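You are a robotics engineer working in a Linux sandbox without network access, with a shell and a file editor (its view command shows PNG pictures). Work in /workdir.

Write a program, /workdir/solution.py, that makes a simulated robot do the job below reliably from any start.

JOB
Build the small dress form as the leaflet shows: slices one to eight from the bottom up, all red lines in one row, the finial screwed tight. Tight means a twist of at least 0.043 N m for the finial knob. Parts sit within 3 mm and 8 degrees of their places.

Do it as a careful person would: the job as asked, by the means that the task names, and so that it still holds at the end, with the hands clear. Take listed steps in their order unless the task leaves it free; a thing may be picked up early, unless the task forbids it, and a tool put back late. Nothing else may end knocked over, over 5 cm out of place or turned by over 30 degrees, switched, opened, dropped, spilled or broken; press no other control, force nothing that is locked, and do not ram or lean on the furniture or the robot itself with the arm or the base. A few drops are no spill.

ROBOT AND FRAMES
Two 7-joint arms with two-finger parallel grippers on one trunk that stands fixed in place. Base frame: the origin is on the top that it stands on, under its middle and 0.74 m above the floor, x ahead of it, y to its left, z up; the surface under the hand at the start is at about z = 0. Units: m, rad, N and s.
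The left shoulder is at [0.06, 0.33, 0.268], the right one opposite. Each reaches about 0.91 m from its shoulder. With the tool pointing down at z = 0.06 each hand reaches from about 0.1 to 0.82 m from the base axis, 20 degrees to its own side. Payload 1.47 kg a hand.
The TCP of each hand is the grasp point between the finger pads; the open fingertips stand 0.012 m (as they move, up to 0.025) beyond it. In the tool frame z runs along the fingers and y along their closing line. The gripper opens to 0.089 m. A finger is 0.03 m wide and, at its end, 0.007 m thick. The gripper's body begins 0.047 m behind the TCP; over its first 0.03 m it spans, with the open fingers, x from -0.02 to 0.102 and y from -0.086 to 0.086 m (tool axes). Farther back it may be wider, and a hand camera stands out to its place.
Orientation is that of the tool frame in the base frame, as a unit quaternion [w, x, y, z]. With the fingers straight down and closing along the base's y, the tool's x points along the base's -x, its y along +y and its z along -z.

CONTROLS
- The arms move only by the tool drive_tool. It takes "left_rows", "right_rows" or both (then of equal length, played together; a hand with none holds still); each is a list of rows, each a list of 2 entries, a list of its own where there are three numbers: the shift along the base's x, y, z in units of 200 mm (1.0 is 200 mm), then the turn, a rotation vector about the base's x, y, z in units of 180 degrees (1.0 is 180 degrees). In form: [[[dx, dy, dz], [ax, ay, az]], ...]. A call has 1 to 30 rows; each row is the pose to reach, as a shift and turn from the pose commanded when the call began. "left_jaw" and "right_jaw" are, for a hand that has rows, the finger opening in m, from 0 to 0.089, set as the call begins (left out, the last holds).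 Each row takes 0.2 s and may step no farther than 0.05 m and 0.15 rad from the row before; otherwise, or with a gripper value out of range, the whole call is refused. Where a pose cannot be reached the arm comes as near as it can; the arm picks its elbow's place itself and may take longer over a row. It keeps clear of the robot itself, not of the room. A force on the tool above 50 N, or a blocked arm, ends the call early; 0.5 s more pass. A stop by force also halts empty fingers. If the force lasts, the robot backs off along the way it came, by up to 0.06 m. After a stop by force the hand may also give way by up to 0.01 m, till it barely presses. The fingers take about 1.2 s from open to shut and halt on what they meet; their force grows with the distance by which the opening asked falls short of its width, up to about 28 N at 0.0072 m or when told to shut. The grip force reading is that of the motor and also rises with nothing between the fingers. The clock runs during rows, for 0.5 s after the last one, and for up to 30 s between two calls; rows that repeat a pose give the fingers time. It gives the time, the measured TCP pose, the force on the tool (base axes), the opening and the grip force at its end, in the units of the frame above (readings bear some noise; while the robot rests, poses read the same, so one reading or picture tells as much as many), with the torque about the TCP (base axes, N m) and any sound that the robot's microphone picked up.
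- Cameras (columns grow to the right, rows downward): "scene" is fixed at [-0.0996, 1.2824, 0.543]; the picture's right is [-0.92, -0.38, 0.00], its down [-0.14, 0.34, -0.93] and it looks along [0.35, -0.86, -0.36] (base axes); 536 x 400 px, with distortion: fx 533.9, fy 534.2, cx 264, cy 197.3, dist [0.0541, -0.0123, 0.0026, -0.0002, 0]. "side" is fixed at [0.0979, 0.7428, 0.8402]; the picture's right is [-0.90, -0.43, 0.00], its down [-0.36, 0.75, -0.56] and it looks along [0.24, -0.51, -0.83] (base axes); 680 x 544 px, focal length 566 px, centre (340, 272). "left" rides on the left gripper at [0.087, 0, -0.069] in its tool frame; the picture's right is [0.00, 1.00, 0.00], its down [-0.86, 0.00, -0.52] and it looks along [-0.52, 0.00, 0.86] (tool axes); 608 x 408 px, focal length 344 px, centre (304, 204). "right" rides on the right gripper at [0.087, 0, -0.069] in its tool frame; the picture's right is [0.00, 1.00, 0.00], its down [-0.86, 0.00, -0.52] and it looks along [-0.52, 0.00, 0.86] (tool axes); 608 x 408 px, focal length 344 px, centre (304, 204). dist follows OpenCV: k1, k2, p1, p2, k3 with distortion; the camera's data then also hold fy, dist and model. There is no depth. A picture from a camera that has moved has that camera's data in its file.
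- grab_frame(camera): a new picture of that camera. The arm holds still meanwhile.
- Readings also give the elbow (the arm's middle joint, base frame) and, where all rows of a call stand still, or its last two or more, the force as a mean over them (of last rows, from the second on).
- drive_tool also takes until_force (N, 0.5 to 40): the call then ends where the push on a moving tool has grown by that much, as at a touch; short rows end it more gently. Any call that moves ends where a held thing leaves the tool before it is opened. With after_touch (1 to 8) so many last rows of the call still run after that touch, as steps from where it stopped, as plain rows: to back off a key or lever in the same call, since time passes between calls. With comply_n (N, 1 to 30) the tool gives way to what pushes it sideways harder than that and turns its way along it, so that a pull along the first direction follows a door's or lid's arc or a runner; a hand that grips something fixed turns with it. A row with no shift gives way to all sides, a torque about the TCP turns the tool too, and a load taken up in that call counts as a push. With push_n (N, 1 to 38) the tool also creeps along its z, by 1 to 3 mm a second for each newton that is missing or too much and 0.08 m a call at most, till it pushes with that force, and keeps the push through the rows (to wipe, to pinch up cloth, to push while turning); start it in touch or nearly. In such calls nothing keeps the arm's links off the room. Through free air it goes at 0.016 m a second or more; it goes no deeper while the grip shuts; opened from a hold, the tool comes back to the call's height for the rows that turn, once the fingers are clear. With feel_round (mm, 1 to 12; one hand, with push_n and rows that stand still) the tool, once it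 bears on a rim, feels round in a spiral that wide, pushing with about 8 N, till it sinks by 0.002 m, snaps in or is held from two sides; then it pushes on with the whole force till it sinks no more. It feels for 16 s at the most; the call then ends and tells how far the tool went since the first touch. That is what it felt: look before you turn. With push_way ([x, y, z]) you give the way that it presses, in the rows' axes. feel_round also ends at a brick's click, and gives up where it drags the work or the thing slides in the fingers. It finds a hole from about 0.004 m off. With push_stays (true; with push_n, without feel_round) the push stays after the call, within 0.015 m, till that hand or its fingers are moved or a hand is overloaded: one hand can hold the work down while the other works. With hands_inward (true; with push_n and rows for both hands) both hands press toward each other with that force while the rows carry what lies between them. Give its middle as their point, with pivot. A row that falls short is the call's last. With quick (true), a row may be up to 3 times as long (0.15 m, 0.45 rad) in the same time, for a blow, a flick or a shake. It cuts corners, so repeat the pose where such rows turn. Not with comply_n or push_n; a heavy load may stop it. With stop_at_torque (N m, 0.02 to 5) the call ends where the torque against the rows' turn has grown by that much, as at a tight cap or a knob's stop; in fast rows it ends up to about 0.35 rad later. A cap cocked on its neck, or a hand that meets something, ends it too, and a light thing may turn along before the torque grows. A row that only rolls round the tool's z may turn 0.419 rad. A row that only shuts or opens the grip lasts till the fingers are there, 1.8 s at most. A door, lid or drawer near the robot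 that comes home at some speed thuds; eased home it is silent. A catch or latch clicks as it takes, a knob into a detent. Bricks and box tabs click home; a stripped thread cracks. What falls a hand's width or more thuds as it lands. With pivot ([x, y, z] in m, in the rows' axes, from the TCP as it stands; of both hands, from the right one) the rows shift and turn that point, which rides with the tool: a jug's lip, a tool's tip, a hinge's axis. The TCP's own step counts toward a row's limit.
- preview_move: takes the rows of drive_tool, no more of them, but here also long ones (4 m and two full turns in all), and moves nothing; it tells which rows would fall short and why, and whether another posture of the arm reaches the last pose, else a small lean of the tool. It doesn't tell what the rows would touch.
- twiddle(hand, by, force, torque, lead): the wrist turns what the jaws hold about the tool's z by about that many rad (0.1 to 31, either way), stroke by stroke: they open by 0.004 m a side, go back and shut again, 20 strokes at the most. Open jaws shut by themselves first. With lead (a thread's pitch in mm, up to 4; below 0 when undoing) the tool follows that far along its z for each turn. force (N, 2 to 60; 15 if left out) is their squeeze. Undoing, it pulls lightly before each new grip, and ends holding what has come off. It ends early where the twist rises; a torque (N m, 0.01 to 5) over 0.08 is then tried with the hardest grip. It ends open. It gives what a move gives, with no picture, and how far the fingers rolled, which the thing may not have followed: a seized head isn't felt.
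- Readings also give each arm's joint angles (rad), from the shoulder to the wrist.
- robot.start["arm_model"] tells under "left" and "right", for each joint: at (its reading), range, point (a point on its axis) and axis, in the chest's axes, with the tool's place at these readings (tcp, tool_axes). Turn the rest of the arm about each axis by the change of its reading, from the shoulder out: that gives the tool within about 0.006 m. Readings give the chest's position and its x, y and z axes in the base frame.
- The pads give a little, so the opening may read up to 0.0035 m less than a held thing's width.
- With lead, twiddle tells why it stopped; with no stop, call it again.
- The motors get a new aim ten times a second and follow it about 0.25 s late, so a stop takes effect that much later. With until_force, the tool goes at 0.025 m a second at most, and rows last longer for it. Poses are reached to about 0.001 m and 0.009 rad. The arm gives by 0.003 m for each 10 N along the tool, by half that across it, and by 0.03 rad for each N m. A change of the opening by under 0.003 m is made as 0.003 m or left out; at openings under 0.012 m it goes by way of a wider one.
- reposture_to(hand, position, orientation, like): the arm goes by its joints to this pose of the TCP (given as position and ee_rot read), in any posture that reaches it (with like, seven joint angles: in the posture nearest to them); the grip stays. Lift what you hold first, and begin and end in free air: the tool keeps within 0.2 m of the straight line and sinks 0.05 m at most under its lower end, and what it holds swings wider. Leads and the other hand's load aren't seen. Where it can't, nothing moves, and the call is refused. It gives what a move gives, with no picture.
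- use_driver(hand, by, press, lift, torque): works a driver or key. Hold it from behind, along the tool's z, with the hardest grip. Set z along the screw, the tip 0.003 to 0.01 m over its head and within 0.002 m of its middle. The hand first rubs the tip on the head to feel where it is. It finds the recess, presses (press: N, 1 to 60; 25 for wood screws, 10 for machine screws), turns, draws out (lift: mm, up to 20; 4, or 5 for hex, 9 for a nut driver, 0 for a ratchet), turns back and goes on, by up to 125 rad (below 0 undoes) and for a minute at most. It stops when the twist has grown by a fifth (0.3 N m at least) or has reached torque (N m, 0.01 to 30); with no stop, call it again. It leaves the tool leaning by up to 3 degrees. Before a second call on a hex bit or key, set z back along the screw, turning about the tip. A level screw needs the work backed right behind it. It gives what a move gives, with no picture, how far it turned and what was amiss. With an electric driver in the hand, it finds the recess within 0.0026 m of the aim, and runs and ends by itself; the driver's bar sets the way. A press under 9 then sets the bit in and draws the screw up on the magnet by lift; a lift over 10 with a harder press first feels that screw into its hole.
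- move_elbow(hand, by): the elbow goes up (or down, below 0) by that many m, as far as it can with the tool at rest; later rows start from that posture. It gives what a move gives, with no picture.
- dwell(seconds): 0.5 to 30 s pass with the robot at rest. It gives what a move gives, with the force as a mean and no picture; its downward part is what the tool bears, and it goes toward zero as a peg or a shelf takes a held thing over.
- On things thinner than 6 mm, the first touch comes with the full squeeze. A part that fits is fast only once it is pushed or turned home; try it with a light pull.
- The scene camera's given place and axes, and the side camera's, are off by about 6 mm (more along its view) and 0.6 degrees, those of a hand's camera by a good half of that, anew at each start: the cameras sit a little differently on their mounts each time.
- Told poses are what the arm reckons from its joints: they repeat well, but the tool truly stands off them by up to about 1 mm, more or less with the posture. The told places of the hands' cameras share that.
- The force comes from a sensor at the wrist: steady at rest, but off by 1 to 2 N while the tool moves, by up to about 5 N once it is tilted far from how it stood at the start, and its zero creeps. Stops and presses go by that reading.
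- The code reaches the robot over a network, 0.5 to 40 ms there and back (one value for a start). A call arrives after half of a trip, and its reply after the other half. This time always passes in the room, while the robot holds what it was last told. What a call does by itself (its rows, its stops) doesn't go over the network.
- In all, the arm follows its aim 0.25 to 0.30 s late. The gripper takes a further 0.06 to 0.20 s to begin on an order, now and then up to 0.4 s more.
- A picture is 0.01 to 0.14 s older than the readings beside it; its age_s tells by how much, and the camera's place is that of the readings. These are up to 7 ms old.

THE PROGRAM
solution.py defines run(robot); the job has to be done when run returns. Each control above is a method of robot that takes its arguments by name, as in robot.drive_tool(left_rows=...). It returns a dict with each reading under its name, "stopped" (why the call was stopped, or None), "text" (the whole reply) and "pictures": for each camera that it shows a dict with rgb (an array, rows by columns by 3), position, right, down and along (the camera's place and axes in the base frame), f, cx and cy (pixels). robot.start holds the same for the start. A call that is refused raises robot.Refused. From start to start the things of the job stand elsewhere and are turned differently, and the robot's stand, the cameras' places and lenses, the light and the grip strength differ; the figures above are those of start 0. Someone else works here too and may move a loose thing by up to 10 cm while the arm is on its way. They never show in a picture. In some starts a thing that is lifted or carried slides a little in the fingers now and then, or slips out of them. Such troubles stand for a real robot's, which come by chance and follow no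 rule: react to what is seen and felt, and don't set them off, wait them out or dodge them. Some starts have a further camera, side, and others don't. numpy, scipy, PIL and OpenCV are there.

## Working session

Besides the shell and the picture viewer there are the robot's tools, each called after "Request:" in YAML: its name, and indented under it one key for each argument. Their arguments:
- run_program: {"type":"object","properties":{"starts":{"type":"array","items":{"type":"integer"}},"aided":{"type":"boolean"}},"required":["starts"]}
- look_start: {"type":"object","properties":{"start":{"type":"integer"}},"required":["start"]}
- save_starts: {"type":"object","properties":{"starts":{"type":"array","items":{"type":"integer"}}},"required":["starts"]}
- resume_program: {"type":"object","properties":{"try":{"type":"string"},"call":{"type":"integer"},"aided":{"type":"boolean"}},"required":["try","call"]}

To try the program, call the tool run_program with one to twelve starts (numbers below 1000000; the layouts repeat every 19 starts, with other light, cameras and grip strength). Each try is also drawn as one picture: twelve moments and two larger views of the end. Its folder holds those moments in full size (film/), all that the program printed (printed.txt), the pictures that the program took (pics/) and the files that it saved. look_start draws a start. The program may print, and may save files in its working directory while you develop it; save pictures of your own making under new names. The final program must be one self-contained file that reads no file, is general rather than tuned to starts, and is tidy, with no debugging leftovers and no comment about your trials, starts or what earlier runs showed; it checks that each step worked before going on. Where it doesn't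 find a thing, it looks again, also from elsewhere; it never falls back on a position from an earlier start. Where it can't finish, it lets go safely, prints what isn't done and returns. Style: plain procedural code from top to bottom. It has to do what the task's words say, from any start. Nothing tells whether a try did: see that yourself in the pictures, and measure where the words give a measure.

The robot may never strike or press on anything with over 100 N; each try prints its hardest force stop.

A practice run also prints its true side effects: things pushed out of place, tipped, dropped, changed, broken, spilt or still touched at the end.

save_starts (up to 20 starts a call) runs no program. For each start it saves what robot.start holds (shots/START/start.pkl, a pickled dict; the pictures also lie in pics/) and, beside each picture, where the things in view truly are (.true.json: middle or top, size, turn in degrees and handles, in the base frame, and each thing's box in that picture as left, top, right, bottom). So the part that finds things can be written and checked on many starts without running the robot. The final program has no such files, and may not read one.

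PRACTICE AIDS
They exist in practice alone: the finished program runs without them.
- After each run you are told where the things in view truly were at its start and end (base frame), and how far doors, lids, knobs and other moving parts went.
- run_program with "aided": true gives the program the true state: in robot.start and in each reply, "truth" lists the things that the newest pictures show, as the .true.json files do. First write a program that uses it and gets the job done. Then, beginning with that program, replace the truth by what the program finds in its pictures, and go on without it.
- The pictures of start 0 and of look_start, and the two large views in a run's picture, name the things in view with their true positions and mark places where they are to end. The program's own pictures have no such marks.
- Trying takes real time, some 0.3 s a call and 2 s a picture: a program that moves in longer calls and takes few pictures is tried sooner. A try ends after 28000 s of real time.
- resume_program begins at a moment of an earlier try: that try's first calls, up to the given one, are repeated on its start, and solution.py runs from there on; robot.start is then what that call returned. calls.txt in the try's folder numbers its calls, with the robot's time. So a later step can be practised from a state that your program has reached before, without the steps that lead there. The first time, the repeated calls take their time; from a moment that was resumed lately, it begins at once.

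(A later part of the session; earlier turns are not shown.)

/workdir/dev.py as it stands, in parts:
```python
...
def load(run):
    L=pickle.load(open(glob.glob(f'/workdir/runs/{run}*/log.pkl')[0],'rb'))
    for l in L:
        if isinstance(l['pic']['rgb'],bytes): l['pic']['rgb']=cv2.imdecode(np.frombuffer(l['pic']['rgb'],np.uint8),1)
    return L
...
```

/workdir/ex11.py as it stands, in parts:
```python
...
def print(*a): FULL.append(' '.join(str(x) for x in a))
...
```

View /workdir/runs/049_start174/film.png

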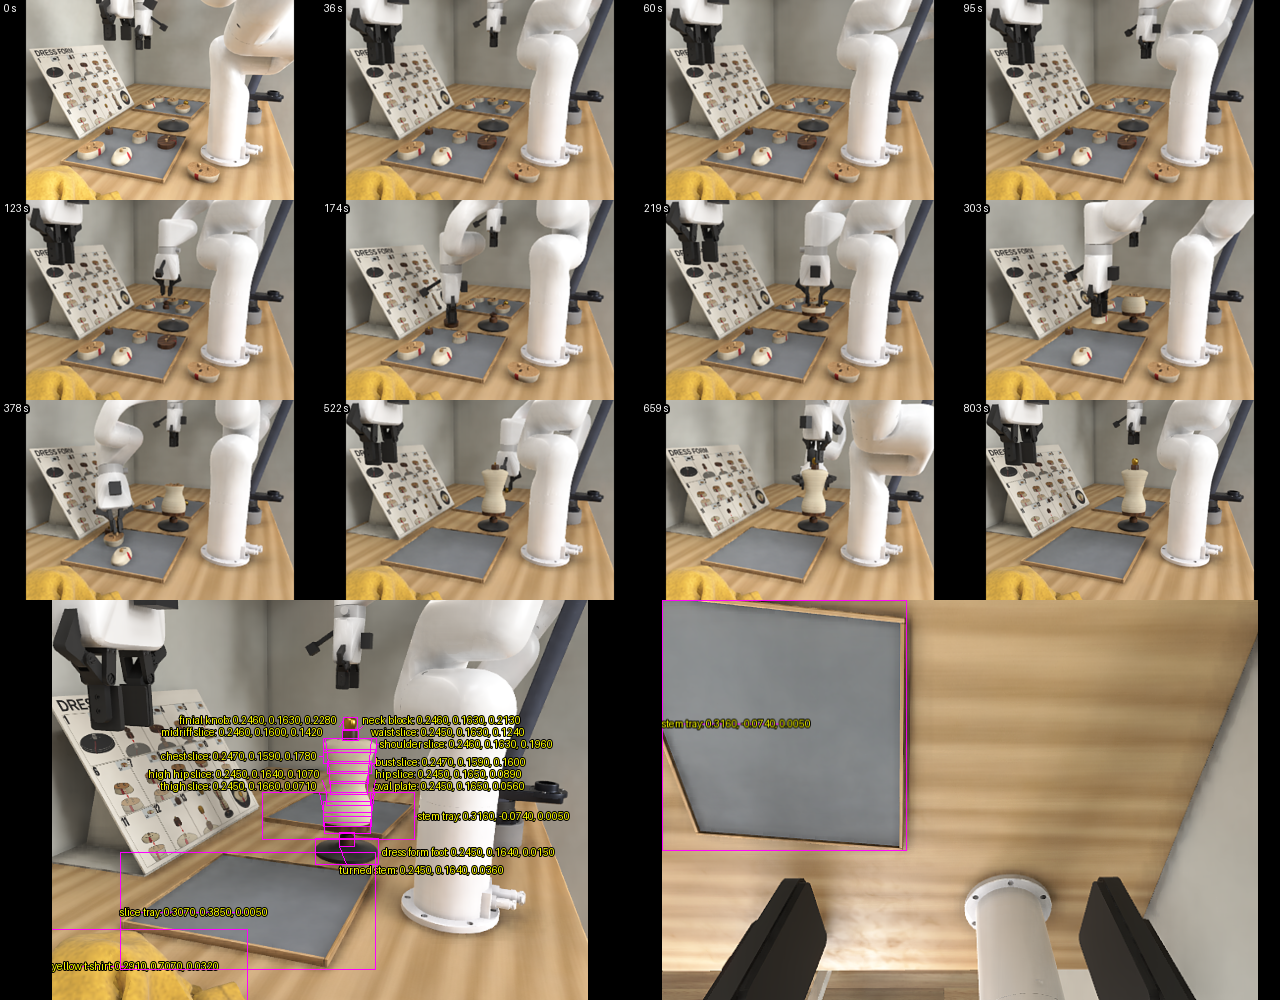

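```bash
cd /workdir && ls src runs | head -300 | tr '\n' ' ' && echo && cat src/i_setup.py
```

```text
runs: 002_start1 003_start1 004_start6 005_start4 006_start12 006_start4 007_start8 008_start8 009_start12 009_start8 010_start12 011_start12 011_start8 012_start8 013_start26 013_start28 014_start19 014_start20 014_start21 014_start22 014_start24 014_start25 015_start19 015_start8 016_start19 017_start22 017_start24 017_start25 017_start26 017_start28 017_start33 018_start19 018_start25 018_start8 019_start19 019_start25 020_start25 020_start8 021_start39 021_start40 021_start42 021_start47 021_start48 021_start49 021_start50 021_start51 021_start53 021_start54 021_start55 021_start56 022_start58 022_start59 022_start61 022_start62 022_start64 022_start65 022_start67 022_start68 022_start70 022_start71 022_start73 022_start74 023_start0 023_start11 023_start13 023_start16 023_start18 023_start2 023_start5 023_start8 024_start67 024_start70 024_start71 024_start76 024_start77 024_start79 024_start82 024_start83 024_start85 024_start86 025_start0 025_start2 025_start5 026_start0 026_start2 026_start5 026_start8 027_start11 027_start13 027_start2 027_start8 028_start71 028_start87 028_start88 028_start89 028_start90 028_start91 028_start92 028_start93 028_start94 028_start95 028_start96 028_start97 029_start100 029_start101 029_start102 029_start103 029_start89 029_start94 029_start95 029_start96 029_start98 029_start99 030_start101 031_start101 032_start101 033_start101 034_start104 034_start105 034_start106 034_start107 034_start108 034_start109 034_start110 034_start111 034_start112 034_start113 034_start114 034_start120 035_start113 036_start107 037_start108 038_start115 038_start116 038_start117 038_start118 038_start119 038_start121 038_start122 038_start123 038_start124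 038_start125 038_start126 038_start127 039_start106 040_start109 041_start118 041_start128 041_start129 041_start130 041_start131 041_start132 041_start133 041_start134 041_start135 041_start136 041_start137 041_start138 042_start128 043_start139 043_start140 043_start141 043_start142 043_start143 043_start144 043_start145 043_start146 043_start147 043_start148 043_start149 043_start150 044_start144 045_start140 046_start142 047_start151 047_start152 047_start153 047_start154 047_start155 047_start156 047_start157 047_start158 047_start159 047_start160 047_start161 047_start162 048_start163 048_start164 048_start165 048_start166 048_start167 048_start168 048_start169 048_start170 048_start171 048_start172 048_start173 048_start174 049_start164 049_start169 049_start173 049_start174  src: a_head.py b_geom.py c_kin.py d_move.py e_parts.py f_fit.py g_find.py g_tumbled.py h_survey.py i_setup.py j_grasp.py k_build.py l_screw.py m_run.py z_dbg.py 


# ---------------------------------------------------------------- getting ready

def new_job(robot):
    """All that is known about the robot and the work. The room is taken as tight till it has been seen."""
    job = {"robot": robot, "now": dict(robot.start), "chance": np.random.default_rng(0),
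           "arm": {hand: build_arm(robot.start, hand) for hand in HANDS},
           "shut": dict.fromkeys(HANDS, False), "form": None, "top": "foot",
           "sightings": [], "tried grips": [], "tried ways": []}
    arm, pictures = job["arm"]["right"], robot.start["pictures"]
    reached = np.min(ball_centres(arm, joints(job, "right"))[0, :, 1] - arm["balls"][:, 3])
    job["room"] = {"leaflet": 0.42, "middle": min(0.225, reached + WALL - 0.01)}
    job["told mount"] = {hand: inverse(tool_pose(job, hand)) @ told_camera(pictures[hand]) for hand in HANDS}
    job["mount"] = dict(job["told mount"])
    job["lens"] = {hand: make_view(pictures[hand], None, None, 0) for hand in HANDS}
    return job


def leaflet_edge(job, views):
    """How far ahead the leaflet begins: where, behind the foot, the yellow of the wood gives way to paper."""
    room = job["room"]
    points = np.moveaxis(np.mgrid[room["leaflet"] - 0.05:0.62:0.005, -0.08:0.081:0.01, :1], 0, -1)[:, :, 0]
    points[..., 1] += room["middle"]
    yellow = []
    for view in views:
        places = project(view, points)
        seen = in_sight(view, places.reshape(-1, 2)).reshape(places.shape[:2])
        yellow.append(np.ma.array(np.log(pixels(view["rgb"], places) + 8) @ [1, 0, -1], mask=~seen))
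    profile = np.ma.median(np.ma.hstack(yellow), axis=1).filled(0.0)
    drop = np.convolve(profile, [-0.25] * 4 + [0.25] * 4, "valid")
    return points[4 + drop.argmax(), 0, 0] - 0.012 if drop.max() > 0.15 else room["leaflet"]


def calibrate(job, hand):
    """Views the foot from all round to learn how the hand's camera truly sits. False if the foot didn't stay."""
    x, y, _ = job["form"][:3, 3]
    vantages = [(0.9, 0.08), (1.7, 0.2), (2.5, 0.07), (3.0, 0.1), (-2.5, 0.2), (-1.7, 0.08), (-0.9, 0.16), (0, 0.1)]
    tools = np.array([pointing_down(x, y, 0.01, yaw, lean) @ shift(0, 0, -back)
                      for yaw, back in vantages for lean in (0, 0.35, -0.3)])
    Q, gaps = postures(job, hand, tools[:, None], "table")
    chosen = np.argmax(gaps.reshape(-1, 3) > 0.012, axis=1) + 3 * np.arange(len(vantages))
    views = []
    for k in chosen[np.argsort(-Q[chosen, 6] * np.sign(joints(job, hand)[6]))]:
        if gaps[k] > 0.012 and travel(job, hand, tools[k], Q[k]):
            views.append(look(job, hand))
            if edge_score(views[-1], "foot", measure(views[-1:], "foot", job["form"], 0.025, 0.02)) < 0.35:
                return False
    if len(views) < 4:
        return False
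    T, mount = refine(views, "foot", job["form"], [0.01, 0.01, 0.0005, 0.002, 0.002, 0.1],
                      (25, 10, 9, 9, 7, 6, 5, 4, 3, 2, 2), [0.005] * 3 + [0.01] * 3)
    views = [{**view, "mount": mount} for view in views]
    if min(edge_score(view, "foot", T) for view in views) < 0.45:
        return False
    job["mount"][hand], job["form"] = mount, upright(T[0, 3], T[1, 3], 0, yaw_of(T))
    job["room"]["leaflet"] = leaflet_edge(job, views)
    return True


def get_ready(job):
    """Finds the foot, calibrates both hand cameras on it and surveys the parts. True if building can begin."""
    for hand in HANDS:
        set_jaw(job, hand, 0.02)
    if not find_form(job):
        return False
    x, y, _ = job["form"][:3, 3]
    job["room"] = {"leaflet": max(job["room"]["leaflet"] - 0.01, x + 0.12), "middle": y}
    for hand in HANDS:
        for attempt in range(5):
            park(job, other_hand(hand))
            if calibrate(job, hand):
                break
            if attempt == 4 or not find_form(job):
                return False
    survey(job)
    return True
```

```bash
cd /workdir && cat src/a_head.py src/b_geom.py src/c_kin.py
```

```text
"""Builds the small dress form: stem, plate, slices one to eight, neck block and finial on the foot.

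Each hand camera is calibrated on the spot. Parts are found in a survey and measured by fitting their
outlines to close pictures: before the grasp, in the fingers, and on the form. Units: m, rad, N.
"""
from itertools import product

import cv2
import numpy as np
from scipy.spatial.distance import cdist
from scipy.spatial.transform import Rotation

HANDS = ("left", "right")
UP = np.array([0.0, 0.0, 1.0])
OPEN = 0.089
TRAY = 0.006    # height of a tray's floor
WALL = 0.675    # how far the wall may stand to the right of the work
TWIST = 0.07    # N m; the finial is tight from 0.043 on


# ---------------------------------------------------------------- poses (4 x 4 matrices)

def shift(x, y, z):
    T = np.eye(4)
    T[:3, 3] = x, y, z
    return T


def turn(x, y, z):
    T = np.eye(4)
    T[:3, :3] = Rotation.from_rotvec([x, y, z]).as_matrix()
    return T


def inverse(T):
    return np.linalg.inv(T)


def apply(T, points):
    return np.asarray(points) @ T[:3, :3].T + T[:3, 3]


def rotvec(T):
    return Rotation.from_matrix(T[..., :3, :3]).as_rotvec()


def wrap(angle, period=2 * np.pi):
    return (angle + period / 2) % period - period / 2


def unit(v):
    return v / np.maximum(np.linalg.norm(v, axis=-1, keepdims=True), 1e-12)


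def upright(x, y, z, yaw):
    return shift(x, y, z) @ turn(0, 0, yaw)


def pointing_down(x, y, z, yaw, lean=0.0):
    """A tool pose. Its camera looks along yaw; lean tips the tool about the fingers' closing line."""
    return upright(x, y, z, yaw) @ turn(0, np.pi + lean, 0)


def yaw_of(T):
    return np.arctan2(-T[0, 1], T[1, 1])


def tilt_of(T):
    return np.arccos(np.clip(T[2, 2], -1, 1))


def fingertip(width):
    """How far the fingertips stand beyond the TCP: the fingers ride on 55 mm links."""
    return np.sqrt(0.055 ** 2 - (width / 2 - 0.009) ** 2) - 0.030


# ---------------------------------------------------------------- arm model and clearances

def ball_row(a, b, radius):
    a, b = np.asarray(a, float), np.asarray(b, float)
    count = int(np.ceil(np.linalg.norm(b - a) / max(0.9 * radius, 0.015))) + 1
    return np.column_stack([np.linspace(a, b, count), np.full(count, radius)])


def pedestal_balls():
    """The robot's own camera stand between the arms."""
    return np.vstack([ball_row([0, 0, 0.005], [0, 0, 0.04], 0.052),
                      ball_row([-0.065, 0.014, 0.095], [0.064, 0.014, 0.095], 0.017),
                      ball_row([-0.065, -0.014, 0.095], [0.064, -0.014, 0.095], 0.017),
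                      ball_row([0.005, 0, 0.11], [-0.24, 0, 0.9], 0.02)])


def build_arm(start, hand):
    """The arm's joints, and balls (link, x, y, z, radius) that cover it in its reference posture."""
    model = start["arm_model"][hand]
    axis = unit(np.array(model["axis"]))
    point = np.array(model["point"]) + start["chest position"]
    tool = shift(*np.add(model["tcp"], start["chest position"]))
    tool[:3, :3] = Rotation.from_matrix(np.array(model["tool_axes"]).T).as_matrix()
    shoulder, elbow, wrist = point[1], point[3], point[4]
    upper = unit(point[2] - shoulder)
    fore = axis[4] * np.sign(axis[4] @ (wrist - elbow))
    side2, side4, side6 = axis[1::2] * axis[0, 2]
    rods = [(0, shoulder - 0.24 * UP, shoulder - 0.11 * UP, 0.05),
            (1, shoulder - 0.07 * UP, shoulder, 0.052),
            (1, shoulder, shoulder + 0.07 * side2, 0.052),
            (2, shoulder + 0.075 * side2, shoulder + 0.075 * side2 + 0.1 * upper, 0.048),
            (2, shoulder + 0.075 * side2 + 0.1 * upper, shoulder + 0.15 * upper, 0.048),
            (3, shoulder + 0.2 * upper, elbow, 0.05),
            (3, elbow, elbow - 0.06 * side4, 0.048),
            (4, elbow - 0.06 * side4, wrist - 0.25 * fore - 0.05 * side4, 0.046),
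            (4, wrist - 0.25 * fore - 0.05 * side4, wrist - 0.19 * fore, 0.046),
            (5, wrist - 0.15 * fore, wrist + 0.055 * side6, 0.042),
            (6, wrist, apply(tool, [0, 0, -0.26]), 0.044)]
    for a, b, radius in [([0, 0, -0.22], [0, 0, -0.12], 0.046),
                         ([0, -0.025, -0.09], [0, 0.025, -0.09], 0.04),
                         ([0, -0.064, -0.06], [0, 0.064, -0.06], 0.025),
                         ([-0.047, -0.01, -0.11], [-0.047, 0.01, -0.11], 0.028),
                         ([0.04, 0, -0.12], [0.08, 0, -0.095], 0.013),
                         ([0.093, 0, -0.082], [0.093, 0, -0.082], 0.023),
                         ([0, -0.045, -0.02], [0, 0.045, -0.02], 0.02),
                         ([0, -0.04, 0.005], [0, 0.04, 0.005], 0.02),
                         ([0, -0.025, 0.022], [0, 0.025, 0.022], 0.026),
                         ([-0.025, 0, 0.022], [0.025, 0, 0.022], 0.026)]:
        rods.append((7, apply(tool, a), apply(tool, b), radius))
    balls = np.array([[link, *ball] for link, a, b, radius in rods for ball in ball_row(a, b, radius)])
    return {"axis": axis, "point": point, "tool": tool, "at": np.array(model["at"]),
            "range": np.array(model["range"]), "link": balls[:, 0].astype(int), "balls": balls[:, 1:],
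            "tip": (balls[:, 0] == 7) & (apply(inverse(tool), balls[:, 1:4])[:, 2] > -0.03)}


def link_frames(arm, Q):
    """For each row of joint angles, the motion of links 0 to 7 from the reference posture."""
    frames = [np.tile(np.eye(4), (len(Q), 1, 1))]
    for axis, point, angle in zip(arm["axis"], arm["point"], (Q - arm["at"]).T):
        K = np.cross(np.eye(3), axis)
        step = frames[0].copy()
        step[:, :3, :3] += np.sin(angle)[:, None, None] * K + (1 - np.cos(angle))[:, None, None] * (K @ K)
        step[:, :3, 3] = point - step[:, :3, :3] @ point
        frames.append(frames[-1] @ step)
    return np.stack(frames, 1)


def tool_poses(arm, Q):
    return link_frames(arm, np.atleast_2d(Q))[:, 7] @ arm["tool"]


def ball_centres(arm, Q):
    frames = link_frames(arm, np.atleast_2d(Q))[:, arm["link"]]
    return (frames[..., :3, :3] @ arm["balls"][:, :3, None])[..., 0] + frames[..., :3, 3]


def elbow_up(arm, goals, swivel):
    """Rough joint angles for tool poses that point down, with joint 3 at swivel."""
    away = goals[:, :3, 3] - 0.25 * goals[:, :3, 2] - arm["point"][0]
    bearing = np.arctan2(away[:, 1], away[:, 0])
    Q = np.tile([0, -0.4, 0, 2.3, 0, 1.1, 0], (len(goals), 1))
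    Q[:, 2] = swivel
    Q[:, 0] = bearing * arm["axis"][0, 2] - Q[:, 2]
    Q[:, 6] = (bearing - np.arctan2(-goals[:, 0, 1], goals[:, 1, 1]) + np.pi) * arm["axis"][0, 2]
    return Q


def solve_joints(arm, goals, Q):
    """Joint angles for tool poses, found from the angles Q with joint 3 held; and which of them are valid."""
    for _ in range(25):
        frames = link_frames(arm, Q)
        now = frames[:, 7] @ arm["tool"]
        error = np.hstack([(goals - now)[:, :3, 3], 0.2 * rotvec(goals @ inverse(now))])
        if np.abs(error).max() < 1e-4:
            break
        axes = (frames[:, :7, :3, :3] @ arm["axis"][..., None])[..., 0]
        points = (frames[:, :7, :3, :3] @ arm["point"][..., None])[..., 0] + frames[:, :7, :3, 3]
        J = np.concatenate([np.cross(axes, now[:, None, :3, 3] - points), 0.2 * axes], 2)
        J[:, 2] = 0
        step = (J @ np.linalg.solve(J.transpose(0, 2, 1) @ J + 1e-5 * np.eye(6), error[..., None]))[..., 0]
        Q = Q + step / np.maximum(1, np.abs(step).max(1) / 0.4)[:, None]
    Q = np.where(np.arange(7) % 2, Q, wrap(Q))
    inside = (Q > arm["range"][:, 0] + [0.1, 0.06, 0.1, 0.06, 0.1, 0.06, 0.3]) \
        & (Q < arm["range"][:, 1] - [0.1, 0.06, 0.1, 0.06, 0.1, 0.06, 0.3])
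    return Q, inside.all(1) & (np.linalg.norm(error, axis=1) < 0.001)


def ball_gaps(centres, radii, others):
    """For each posture, the least distance between its balls and fixed balls (x, y, z, radius)."""
    distance = cdist(centres.reshape(-1, 3), others[:, :3]) - others[:, 3]
    return (distance.min(1, initial=1.0).reshape(centres.shape[:2]) - radii).min(1)


def form_balls(job, snug=False):
    """Balls that cover what is built of the form: as a wide column, or snugly."""
    if job["form"] is None:
        return np.zeros((0, 4))
    base, height = job["form"][:3, 3] * [1, 1, 0], SEATS[job["top"]]
    if not snug or height < SEATS["plate"]:
        return ball_row(base, base + max(height - 0.005, 0) * UP, 0.05)
    balls = [(*apply(job["form"], [side * (length - radius), (back - front) / 2, z]), radius + 0.004)
             for name, (length, front, back) in zip(SLICES, SECTIONS / 1000) for radius in [(front + back) / 2]
             for z in [SEATS[name]] if z < height + 0.02 for side in (-1, 0, 1)]
    return np.array([*balls, (*base - 0.04 * UP, 0.068), (*base + (height + 0.008) * UP, 0.018)])


def clearances(job, hand, Q, near=None):
    """For each posture, how far the arm stays from itself, from each thing of the room and from the form.

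    At work near the "table", the "form" or the other "hand", the fingers and their load are left out.
    """
    arm, room, other = job["arm"][hand], job["room"], job["arm"][other_hand(hand)]
    keep = ~arm["tip"] if near else slice(None)
    centres, radii, link = ball_centres(arm, Q)[:, keep], arm["balls"][keep, 3], arm["link"][keep]
    inner, outer = link <= 2, link >= 5
    apart = np.linalg.norm(centres[:, inner, None] - centres[:, None, outer], axis=3)
    own = (apart - radii[inner, None] - radii[outer]).min((1, 2))
    centres, radii, link = centres[:, link > 1], radii[link > 1], link[link > 1]
    robot = np.column_stack([ball_centres(other, joints(job, other_hand(hand)))[0], other["balls"][:, 3]])
    x, y, z = centres.transpose(2, 0, 1)
    ahead, aside = room["leaflet"] - x, y - room["middle"]
    leaflet = np.maximum.reduce([0.81 * ahead + 0.59 * z, ahead, np.abs(aside) - 0.27])
    cloth = np.maximum(0.45 - aside, z - 0.13)
    shelf = np.maximum(ahead - 0.11, 0.635 - z)
    walls = np.array([aside + WALL, ahead + 0.21, leaflet, cloth, shelf, z - (0.005 if near else 0.04)])
    links = link < (7 if near == "form" else 8)
    robot = robot[~other["tip"]] if near in ("form", "hand") else robot
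    return np.column_stack([own - 0.008, *(walls - radii).min(2), ball_gaps(centres, radii, robot) - 0.015,
                            ball_gaps(centres, radii, pedestal_balls()),
                            ball_gaps(centres[:, links], radii[links], form_balls(job, near == "table"))])


def other_hand(hand):
    return HANDS[1 - HANDS.index(hand)]


def joints(job, hand):
    return np.array(job["now"][hand + "_joint angles"])
```

```bash
cd /workdir && cat src/d_move.py dev.py mk.py ex11.py sub.py
```

```text
# ---------------------------------------------------------------- moving

def call(job, control, **arguments):
    reply = getattr(job["robot"], control)(**arguments)
    job["now"].update(reply)
    return reply


def tool_pose(job, hand):
    T = shift(*job["now"][hand + "_position"])
    T[:3, :3] = Rotation.from_quat(np.roll(job["now"][hand + "_ee_rot"], -1)).as_matrix()
    return T


def jaw_of(job, hand):
    return job["now"][hand + "_grip_width"]


def drive(job, hand, rows, **options):
    """Plays rows of (shift, rotation vector), both taken from where the hand is now."""
    rows = [[(np.asarray(move) / 0.2).tolist(), (np.asarray(spin) / np.pi).tolist()] for move, spin in rows]
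    return call(job, "drive_tool", **{hand + "_rows": rows}, **options)


def rows_to(job, hand, goal, stride):
    here = tool_pose(job, hand)
    move, spin = (goal - here)[:3, 3], rotvec(goal @ inverse(here))
    count = int(np.clip(np.ceil(max(np.linalg.norm(move) / stride, np.linalg.norm(spin) / 0.13)), 1, 30))
    return [(move * part, spin * part) for part in np.arange(1, count + 1) / count]


def glide(job, hand, goal, stride=0.025, **options):
    """A short straight move. True if the hand arrived."""
    reply = drive(job, hand, rows_to(job, hand, goal, stride), **options)
    return not reply["stopped"] and np.linalg.norm((goal - tool_pose(job, hand))[:3, 3]) < 0.004


def set_jaw(job, hand, width):
    job["shut"][hand] = width == 0
    drive(job, hand, [(np.zeros(3), np.zeros(3))], **{hand + "_jaw": float(np.clip(width, 0, OPEN))})


def stroke_postures(job, hand, strokes, Q, near):
    """Follows each stroke (a few tool poses in a line) from rough angles Q.

    Gives the joint angles at its start and its clearance, which is negative where the arm can't make the stroke.
    """
    path, valid = [], True
    for goals in strokes.swapaxes(0, 1):
        Q, reached = solve_joints(job["arm"][hand], goals, Q)
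        path, valid = path + [Q], valid & reached
    valid &= np.abs(np.diff(path, axis=0)).max((0, 2), initial=0) < 1.2
    gaps = np.full(len(Q), -1.0)
    if valid.any():
        gaps[valid] = np.min([clearances(job, hand, Q[valid], near) for Q in path], (0, 2))
    return path[0], gaps


def postures(job, hand, strokes, near=None):
    """For each stroke of a tool that points down, the best joint angles at its start and its clearance."""
    strokes = np.array(strokes)
    best, gaps = np.zeros((len(strokes), 7)), np.full(len(strokes), -1.0)
    for swivel in (0, 0.45, -0.45, 0.9, -0.9, 1.3, -1.3):
        todo = np.flatnonzero(gaps < 0.02)
        if len(todo) == 0:
            break
        Q, gap = stroke_postures(job, hand, strokes[todo], elbow_up(job["arm"][hand], strokes[todo, 0], swivel), near)
        better = gap > gaps[todo] + 0.003
        best[todo[better]], gaps[todo[better]] = Q[better], gap[better]
    return best, gaps


def level_postures(job, hand, strokes, near):
    """Like postures, for a tool that may point any way: each stroke is tried from many rough postures."""
    rng, tries = job["chance"], np.repeat(strokes, 24, axis=0)
    Q = elbow_up(job["arm"][hand], tries[:, 0], rng.uniform(-1.5, 1.5, len(tries)))
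    Q, gaps = stroke_postures(job, hand, tries, Q + rng.normal(size=Q.shape) * [0, 0.3, 0, 0.3, 1.5, 0.6, 2], near)
    merit = np.minimum(gaps, 0.025) - 0.001 * np.abs(Q - joints(job, hand)).sum(1)
    best = merit.reshape(-1, 24).argmax(1) + 24 * np.arange(len(strokes))
    return Q[best], gaps[best]


def supposing(job, hand, Q):
    """The job as it would be with this arm in another posture."""
    return {**job, "now": {**job["now"], hand + "_joint angles": Q}}


def is_free(job, hand, a, b, at_a=0.02, at_b=0.02):
    """Whether the straight joint move from a to b keeps clear; at its ends it may come as close as they say."""
    span = np.abs(a - b).max()
    part = np.linspace(0, 1, int(span / 0.05) + 2)[:, None]
    wanted = np.minimum(0.02, np.minimum(at_a + 0.01 * span * part, at_b + 0.01 * span * (1 - part)))
    Q = a + part * (b - a)
    return all(np.all(clearances(job, hand, Q[k::4]) >= wanted[k::4]) for k in range(min(4, len(Q))))


def waypoints(job, hand, start, end):
    """Clear postures between two: these with the tool drawn back or lifted, and others picked by chance."""
    arm, rng = job["arm"][hand], np.random.default_rng(0)
    ends = tool_poses(arm, np.array([start, end]))
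    goals = [shift(0, 0, up) @ T @ shift(0, 0, -back)
             for T in ends for up in (0, 0.05, 0.1, 0.16) for back in (0, 0.06)]
    eased, valid = solve_joints(arm, np.array(goals), np.repeat([start, end], 8, axis=0))
    centres = np.vstack([start, end, (start + end) / 2, eased[valid]])
    vias = centres[rng.integers(0, len(centres), 900)] + rng.normal(size=(900, 7)) * [0.4, 0.3, 0.3, 0.3, 0.2, 0.3, 0.6]
    vias = np.vstack([centres, np.clip(vias, arm["range"][:, 0] + 0.1, arm["range"][:, 1] - 0.1)])
    vias = vias[tool_poses(arm, vias)[:, 2, 2] < max(-0.8, ends[:, 2, 2].max() + 0.1)]
    return vias[clearances(job, hand, vias).min(1) > 0.024]


def route(job, hand, start, end):
    """Postures that lead from start to end by straight joint moves, or None."""
    need = np.minimum(0.02, clearances(job, hand, np.array([start, end])) - 0.003)
    if is_free(job, hand, start, end, *need):
        return [end]
    vias, weight = waypoints(job, hand, start, end), np.array([1, 1.5, 1, 1.5, 1, 1, 0.2])
    length = [np.linalg.norm((vias - q) * weight, axis=1) for q in (start, end)]
    for via in vias[np.argsort(length[0] + length[1])[:40]]:
        if is_free(job, hand, start, via, at_a=need[0]) and is_free(job, hand, via, end, at_b=need[1]):
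            return [via, end]
    firsts = [via for via in vias[np.argsort(length[0])[:40]] if is_free(job, hand, start, via, at_a=need[0])]
    lasts = [via for via in vias[np.argsort(length[1])[:40]] if is_free(job, hand, via, end, at_b=need[1])]
    pairs = sorted(((a, b) for a in firsts for b in lasts), key=lambda p: np.linalg.norm((p[0] - p[1]) * weight))
    for a, b in pairs[::max(1, len(pairs) // 80)]:
        if is_free(job, hand, a, b):
            return [a, b, end]
    return None


def first_reachable(job, hand, Q, merit, valid):
    """Of the few best valid postures, the index of the first that a route leads to; or None."""
    ranked = [k for k in np.argsort(-merit) if valid[k]]
    return next((k for k in ranked[:4] if route(job, hand, joints(job, hand), Q[k])), None)


def swing(job, hand, posture, goal=None, splits=2):
    """One joint move to a posture, or to the tool pose goal near it; in halves if it is refused. True if made."""
    T = tool_poses(job["arm"][hand], posture)[0] if goal is None else goal
    quaternion = np.roll(Rotation.from_matrix(T[:3, :3]).as_quat(), 1)
    try:
        return not call(job, "reposture_to", hand=hand, position=T[:3, 3].tolist(),
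                        orientation=quaternion.tolist(), like=posture.tolist())["stopped"]
    except job["robot"].Refused:
        return splits > 0 and swing(job, hand, (joints(job, hand) + posture) / 2, None, splits - 1) \
            and swing(job, hand, posture, goal, splits - 1)


def travel(job, hand, goal, posture=None):
    """A long move through free air. True if the hand arrived."""
    if posture is None:
        (posture,), (gap,) = postures(job, hand, [[goal]])
        if gap < 0.002:
            return False
    path = route(job, hand, joints(job, hand), posture)
    if path is None or not all(swing(job, hand, via) for via in path[:-1]):
        return False
    return swing(job, hand, posture, goal) and np.linalg.norm((goal - tool_pose(job, hand))[:3, 3]) < 0.004


def park(job, hand):
    """Takes the arm out of the other's way."""
    side = 1 if hand == "left" else -1
    for x, y, z in ((0.36, 0.42, 0.28), (0.3, 0.36, 0.3), (0.4, 0.32, 0.3)):
        goal = pointing_down(x, np.clip(job["room"]["middle"] + side * y, -0.55, 0.58), z, np.pi)
        if np.linalg.norm((goal - tool_pose(job, hand))[:3, 3]) < 0.01 or travel(job, hand, goal):
            return True
    return False


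def look(job, hand):
    picture = call(job, "grab_frame", camera=hand)["pictures"][hand]
    tool = told_camera(picture) @ inverse(job["told mount"][hand])
    return make_view(picture, tool, job["mount"][hand], jaw_of(job, hand))
import pickle,glob,os,sys,time,json
from mos import mos
from rect import proj
for _f in sorted(glob.glob('/workdir/src/[a-y]_*.py')): exec(compile(open(_f).read(),_f,'exec'))
def load(run):
    L=pickle.load(open(glob.glob(f'/workdir/runs/{run}*/log.pkl')[0],'rb'))
    for l in L:
        if isinstance(l['pic']['rgb'],bytes): l['pic']['rgb']=cv2.imdecode(np.frombuffer(l['pic']['rgb'],np.uint8),1)
    return L
def start_of(s): return pickle.load(open(f'/workdir/shots/{s%19}/start.pkl','rb'))
TRUTH=pickle.load(open('/workdir/truth0.pkl','rb'))
def crop(l,c,half,size=300):
    uv,z=proj(l['pic'],np.array(c,float)); r=half*l['pic']['f']/z
    M=np.array([[2*r/size,0,uv[0]-r],[0,2*r/size,uv[1]-r]])
    return cv2.warpAffine(l['pic']['rgb'],M,(size,size),flags=cv2.INTER_CUBIC|cv2.WARP_INVERSE_MAP)[::-1,::-1]

MOUNT = shift(0.0868, 0, -0.0694) @ turn(0, -0.5425, 0) @ turn(0, 0, np.pi / 2)
NAME=dict(zip(ORDER,['dress form foot','turned stem','oval plate','thigh slice','hip slice','high hip slice','waist slice','midriff slice','bust slice','chest slice','shoulder slice','neck block','finial knob']))
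SHORT={v:k for k,v in NAME.items()}
def true_pose(t,name):
    b=MODELS[name]['body']; return upright(t['centre'][0],t['centre'][1],t['foot_top_z'][0],np.radians(t['yaw']))@shift(0,-(b[:,1].max()+b[:,1].min())/2,0)
def views_of(L,pred=lambda l:True):
    out=[]
    for l in L:
        if l['cam'] in HANDS and pred(l):
            v=make_view(l['pic'],told_camera(l['pic'])@inverse(l.get('told',MOUNT)),l.get('mount',MOUNT),l['read'][l['cam']+'_grip_width']); v['tag']=l['tag']; v['l']=l; v['hand']=l['cam']; out.append(v)
    return out
def draw(v,lines,size=400,half=None):
    if isinstance(lines,dict): lines=[lines]
    pl=np.vstack([l['places'] for l in lines])
    if len(pl)==0: return cv2.resize(v['rgb'].astype(np.uint8),(size,size))[::-1,::-1]
    c=(pl.min(0)+pl.max(0))/2; r=half or (np.ptp(pl,axis=0).max()*0.6+4); k=size/(2*r)
    im=cv2.warpAffine(v['rgb'],np.array([[1/k,0,c[0]-r],[0,1/k,c[1]-r]]),(size,size),flags=cv2.INTER_CUBIC|cv2.WARP_INVERSE_MAP).clip(0,255).astype(np.uint8)
    for j,line in enumerate(lines):
      for i,p in enumerate(line['places']):
        q=((p-c+r)*k*16).astype(int); cv2.circle(im,tuple(q),16,(0,255,255) if line['red'][i] else [(0,255,0),(255,0,255),(0,0,255)][j%3],-1,cv2.LINE_AA,4)
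    return im[::-1,::-1]
def dif(A,B):
    E=inverse(A)@B; return np.r_[E[:3,3]*1000,np.degrees(rotvec(E))].round(1)
import sys,glob,base64,zlib
s=''.join(open(f).read() for f in sorted(glob.glob('/workdir/src/[a-y]_*.py')))
if len(sys.argv)>1:
    s+=open('/workdir/src/z_dbg.py').read()
    if len(sys.argv)>2: s+='\nimport base64,zlib\nSTATE=pickle.loads(zlib.decompress(base64.b64decode(%r)))\n'%base64.b64encode(zlib.compress(open(sys.argv[2],'rb').read()))
    s+=open(sys.argv[1]).read()
open('/workdir/solution.py','w').write(s)
compile(s,'solution.py','exec')

def stack(job,tag):
    o=[]; F=None
    for n in ORDER:
        T=job.get('truths',{}).get(n)
        if n=='foot': F=T
        if T is not None and F is not None: d=dif(F@shift(0,0,SEATS[n]),T); o.append('%s(%.1f,%.1f,%.0f,%.0f)'%(n[:2]+n[-1],d[0],d[1],d[2],d[5]))
    print(tag,' '.join(o))
def short(x):
    if isinstance(x,np.ndarray) and x.shape==(4,4): return '[%.3f %.3f %.3f y%.0f t%.0f]'%(*x[:3,3],np.degrees(yaw_of(x)),np.degrees(tilt_of(x)))
    if isinstance(x,dict): return 'v'
    if isinstance(x,(tuple,list)): return '('+','.join(short(y) for y in x if not isinstance(y,dict))+')' if len(x)<5 else '..'
    if isinstance(x,np.ndarray): return '.'
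    if isinstance(x,(float,np.floating)): return '%.4f'%x
    return str(x)
FULL=[]
def traced(fname,quiet=lambda r:False):
    f=globals()[fname]
    def g(job,*a,**k):
        old=job.get('tag',''); job['tag']=fname+' '+' '.join(x for x in a if isinstance(x,str))
        r=f(job,*a,**k); job['tag']=old
        line='#%d t%.0f %s %s -> %s'%(job.get('n',0),job['now']['time'],fname,' '.join(x for x in a if isinstance(x,str)),short(r))
        FULL.append(line)
        if not quiet(r): say(line)
        return r
    globals()[fname]=g
import builtins
def say(*a): builtins.print(*a)
def print(*a): FULL.append(' '.join(str(x) for x in a))
traced('put_down',lambda r:r is not None); traced('square_up',lambda r:True)
for n in 'find_form calibrate tighten steady screw_down'.split(): traced(n,lambda r:bool(r))
traced('examine',lambda r:True); traced('make_room',lambda r:not r); traced('find_part',lambda r:bool(r)); traced('survey',lambda r:True); traced('hand_over'); traced('plan_meeting',lambda r:r is not None); traced('close_views',lambda r:True); traced('free_spots',lambda r:len(r)>0)
traced('press_home',lambda r:True)
for n in 'get_ready set_on is_seated add_part'.split(): traced(n,lambda r:bool(r))
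for n in 'travel park'.split(): traced(n,lambda r:True)
for n in 'grasp aim_on_top measure_torso'.split(): traced(n,lambda r:r is not None)
traced('plan_grip',lambda r:r[0] is not None); traced('lower',lambda r:True); traced('plan_steadying',lambda r:True); traced('has_caught'); traced('centre_form',lambda r:bool(r))
_measure=measure
def measure(views,name,T,reach,tilt=0.002):
    R=_measure(views,name,T,reach,tilt)
    if reach!=0.004 and LOG:
        note((name,R)); tr=truth_now(JOB,name)
        print('   measure',name,dif(T,R),'edge %.2f'%edge_score(views[-1],name,R),'truth',dif(tr,R) if tr is not None else '')
    return R
_pih=pose_in_hand
def pose_in_hand(view,name,held):
    R=_pih(view,name,held); tr=truth_now(JOB,name)
    if R is None: say('#%d in hand none'%JOB['n'],name)
    else:
        note((name,view['tool']@R)); print('   in hand',name,dif(held,R),'edge %.2f'%edge_score(view,name,view['tool']@R),'truth',dif(tr,view['tool']@R) if tr is not None else '')
    return R
_mf=measure_finial
def measure_finial(job,view):
    T=_mf(job,view); print('   finial',None if T is None else dif(seat_of(job,'finial'),T))
    if T is not None: note(('finial',T))
    return T
_new_job=new_job
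def new_job(robot):
    global JOB
    JOB=_new_job(robot); return JOB
_add_part=add_part
def add_part(job,name):
    pickle.dump({k:v for k,v in job.items() if k in('arm','room','form','top','told mount','mount','n')}|{'sightings':[(a,b,c) for a,b,c,d in job['sightings']]},open('st_%s.pkl'%name.replace(' ',''),'wb'))
    return _add_part(job,name)
_run=run
def run(robot):
    try: _run(robot); say(FULL[-1],'t%.0f'%JOB['now']['time'],'calls',JOB['n'],'cpu %.0f'%time.process_time(),'lower',sum('lower' in l for l in FULL),'left tool',sum('left the tool' in l for l in FULL),'travel fails',sum('travel' in l and 'False' in l for l in FULL),'leant',sum('leant' in l for l in FULL),'staged',sum('put_down' in l for l in FULL))
    finally: savelog(); open('full.txt','w').write('\n'.join(FULL))
def sub(f,a,b,n=1):
    f=f if f.startswith('/') else '/workdir/'+f
    s=open(f).read(); assert s.count(a)>=1,(f,a); assert n!=1 or s.count(a)==1,(f,a,s.count(a)); open(f,'w').write(s.replace(a,b))
```

```bash
cd /workdir && python3 - <<'E'
import pickle,glob,json
T=pickle.load(open('truth0.pkl','rb'))
print(type(T), list(T.keys())[:3] if hasattr(T,'keys') else len(T))
t=T[0]; print(type(t)); 
print(t if not hasattr(t,'keys') else list(t.keys()))
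E
ls runs/049_start174 | head -40
```

```text
<class 'dict'> [0, 1, 2]
<class 'dict'>
['dress form foot', 'turned stem', 'oval plate', 'thigh slice', 'hip slice', 'high hip slice', 'waist slice', 'midriff slice', 'bust slice', 'chest slice', 'shoulder slice', 'neck block', 'finial knob', 'dress form leaflet', 'stem tray', 'slice tray']
calls.txt
film
film.png
full.txt
log.pkl
pics
printed.txt
solution.py
st_finial.pkl
st_neckblock.pkl
st_plate.pkl
st_slice1.pkl
st_slice2.pkl
st_slice3.pkl
st_slice4.pkl
st_slice5.pkl
st_slice6.pkl
st_slice7.pkl
st_slice8.pkl
st_stem.pkl
```

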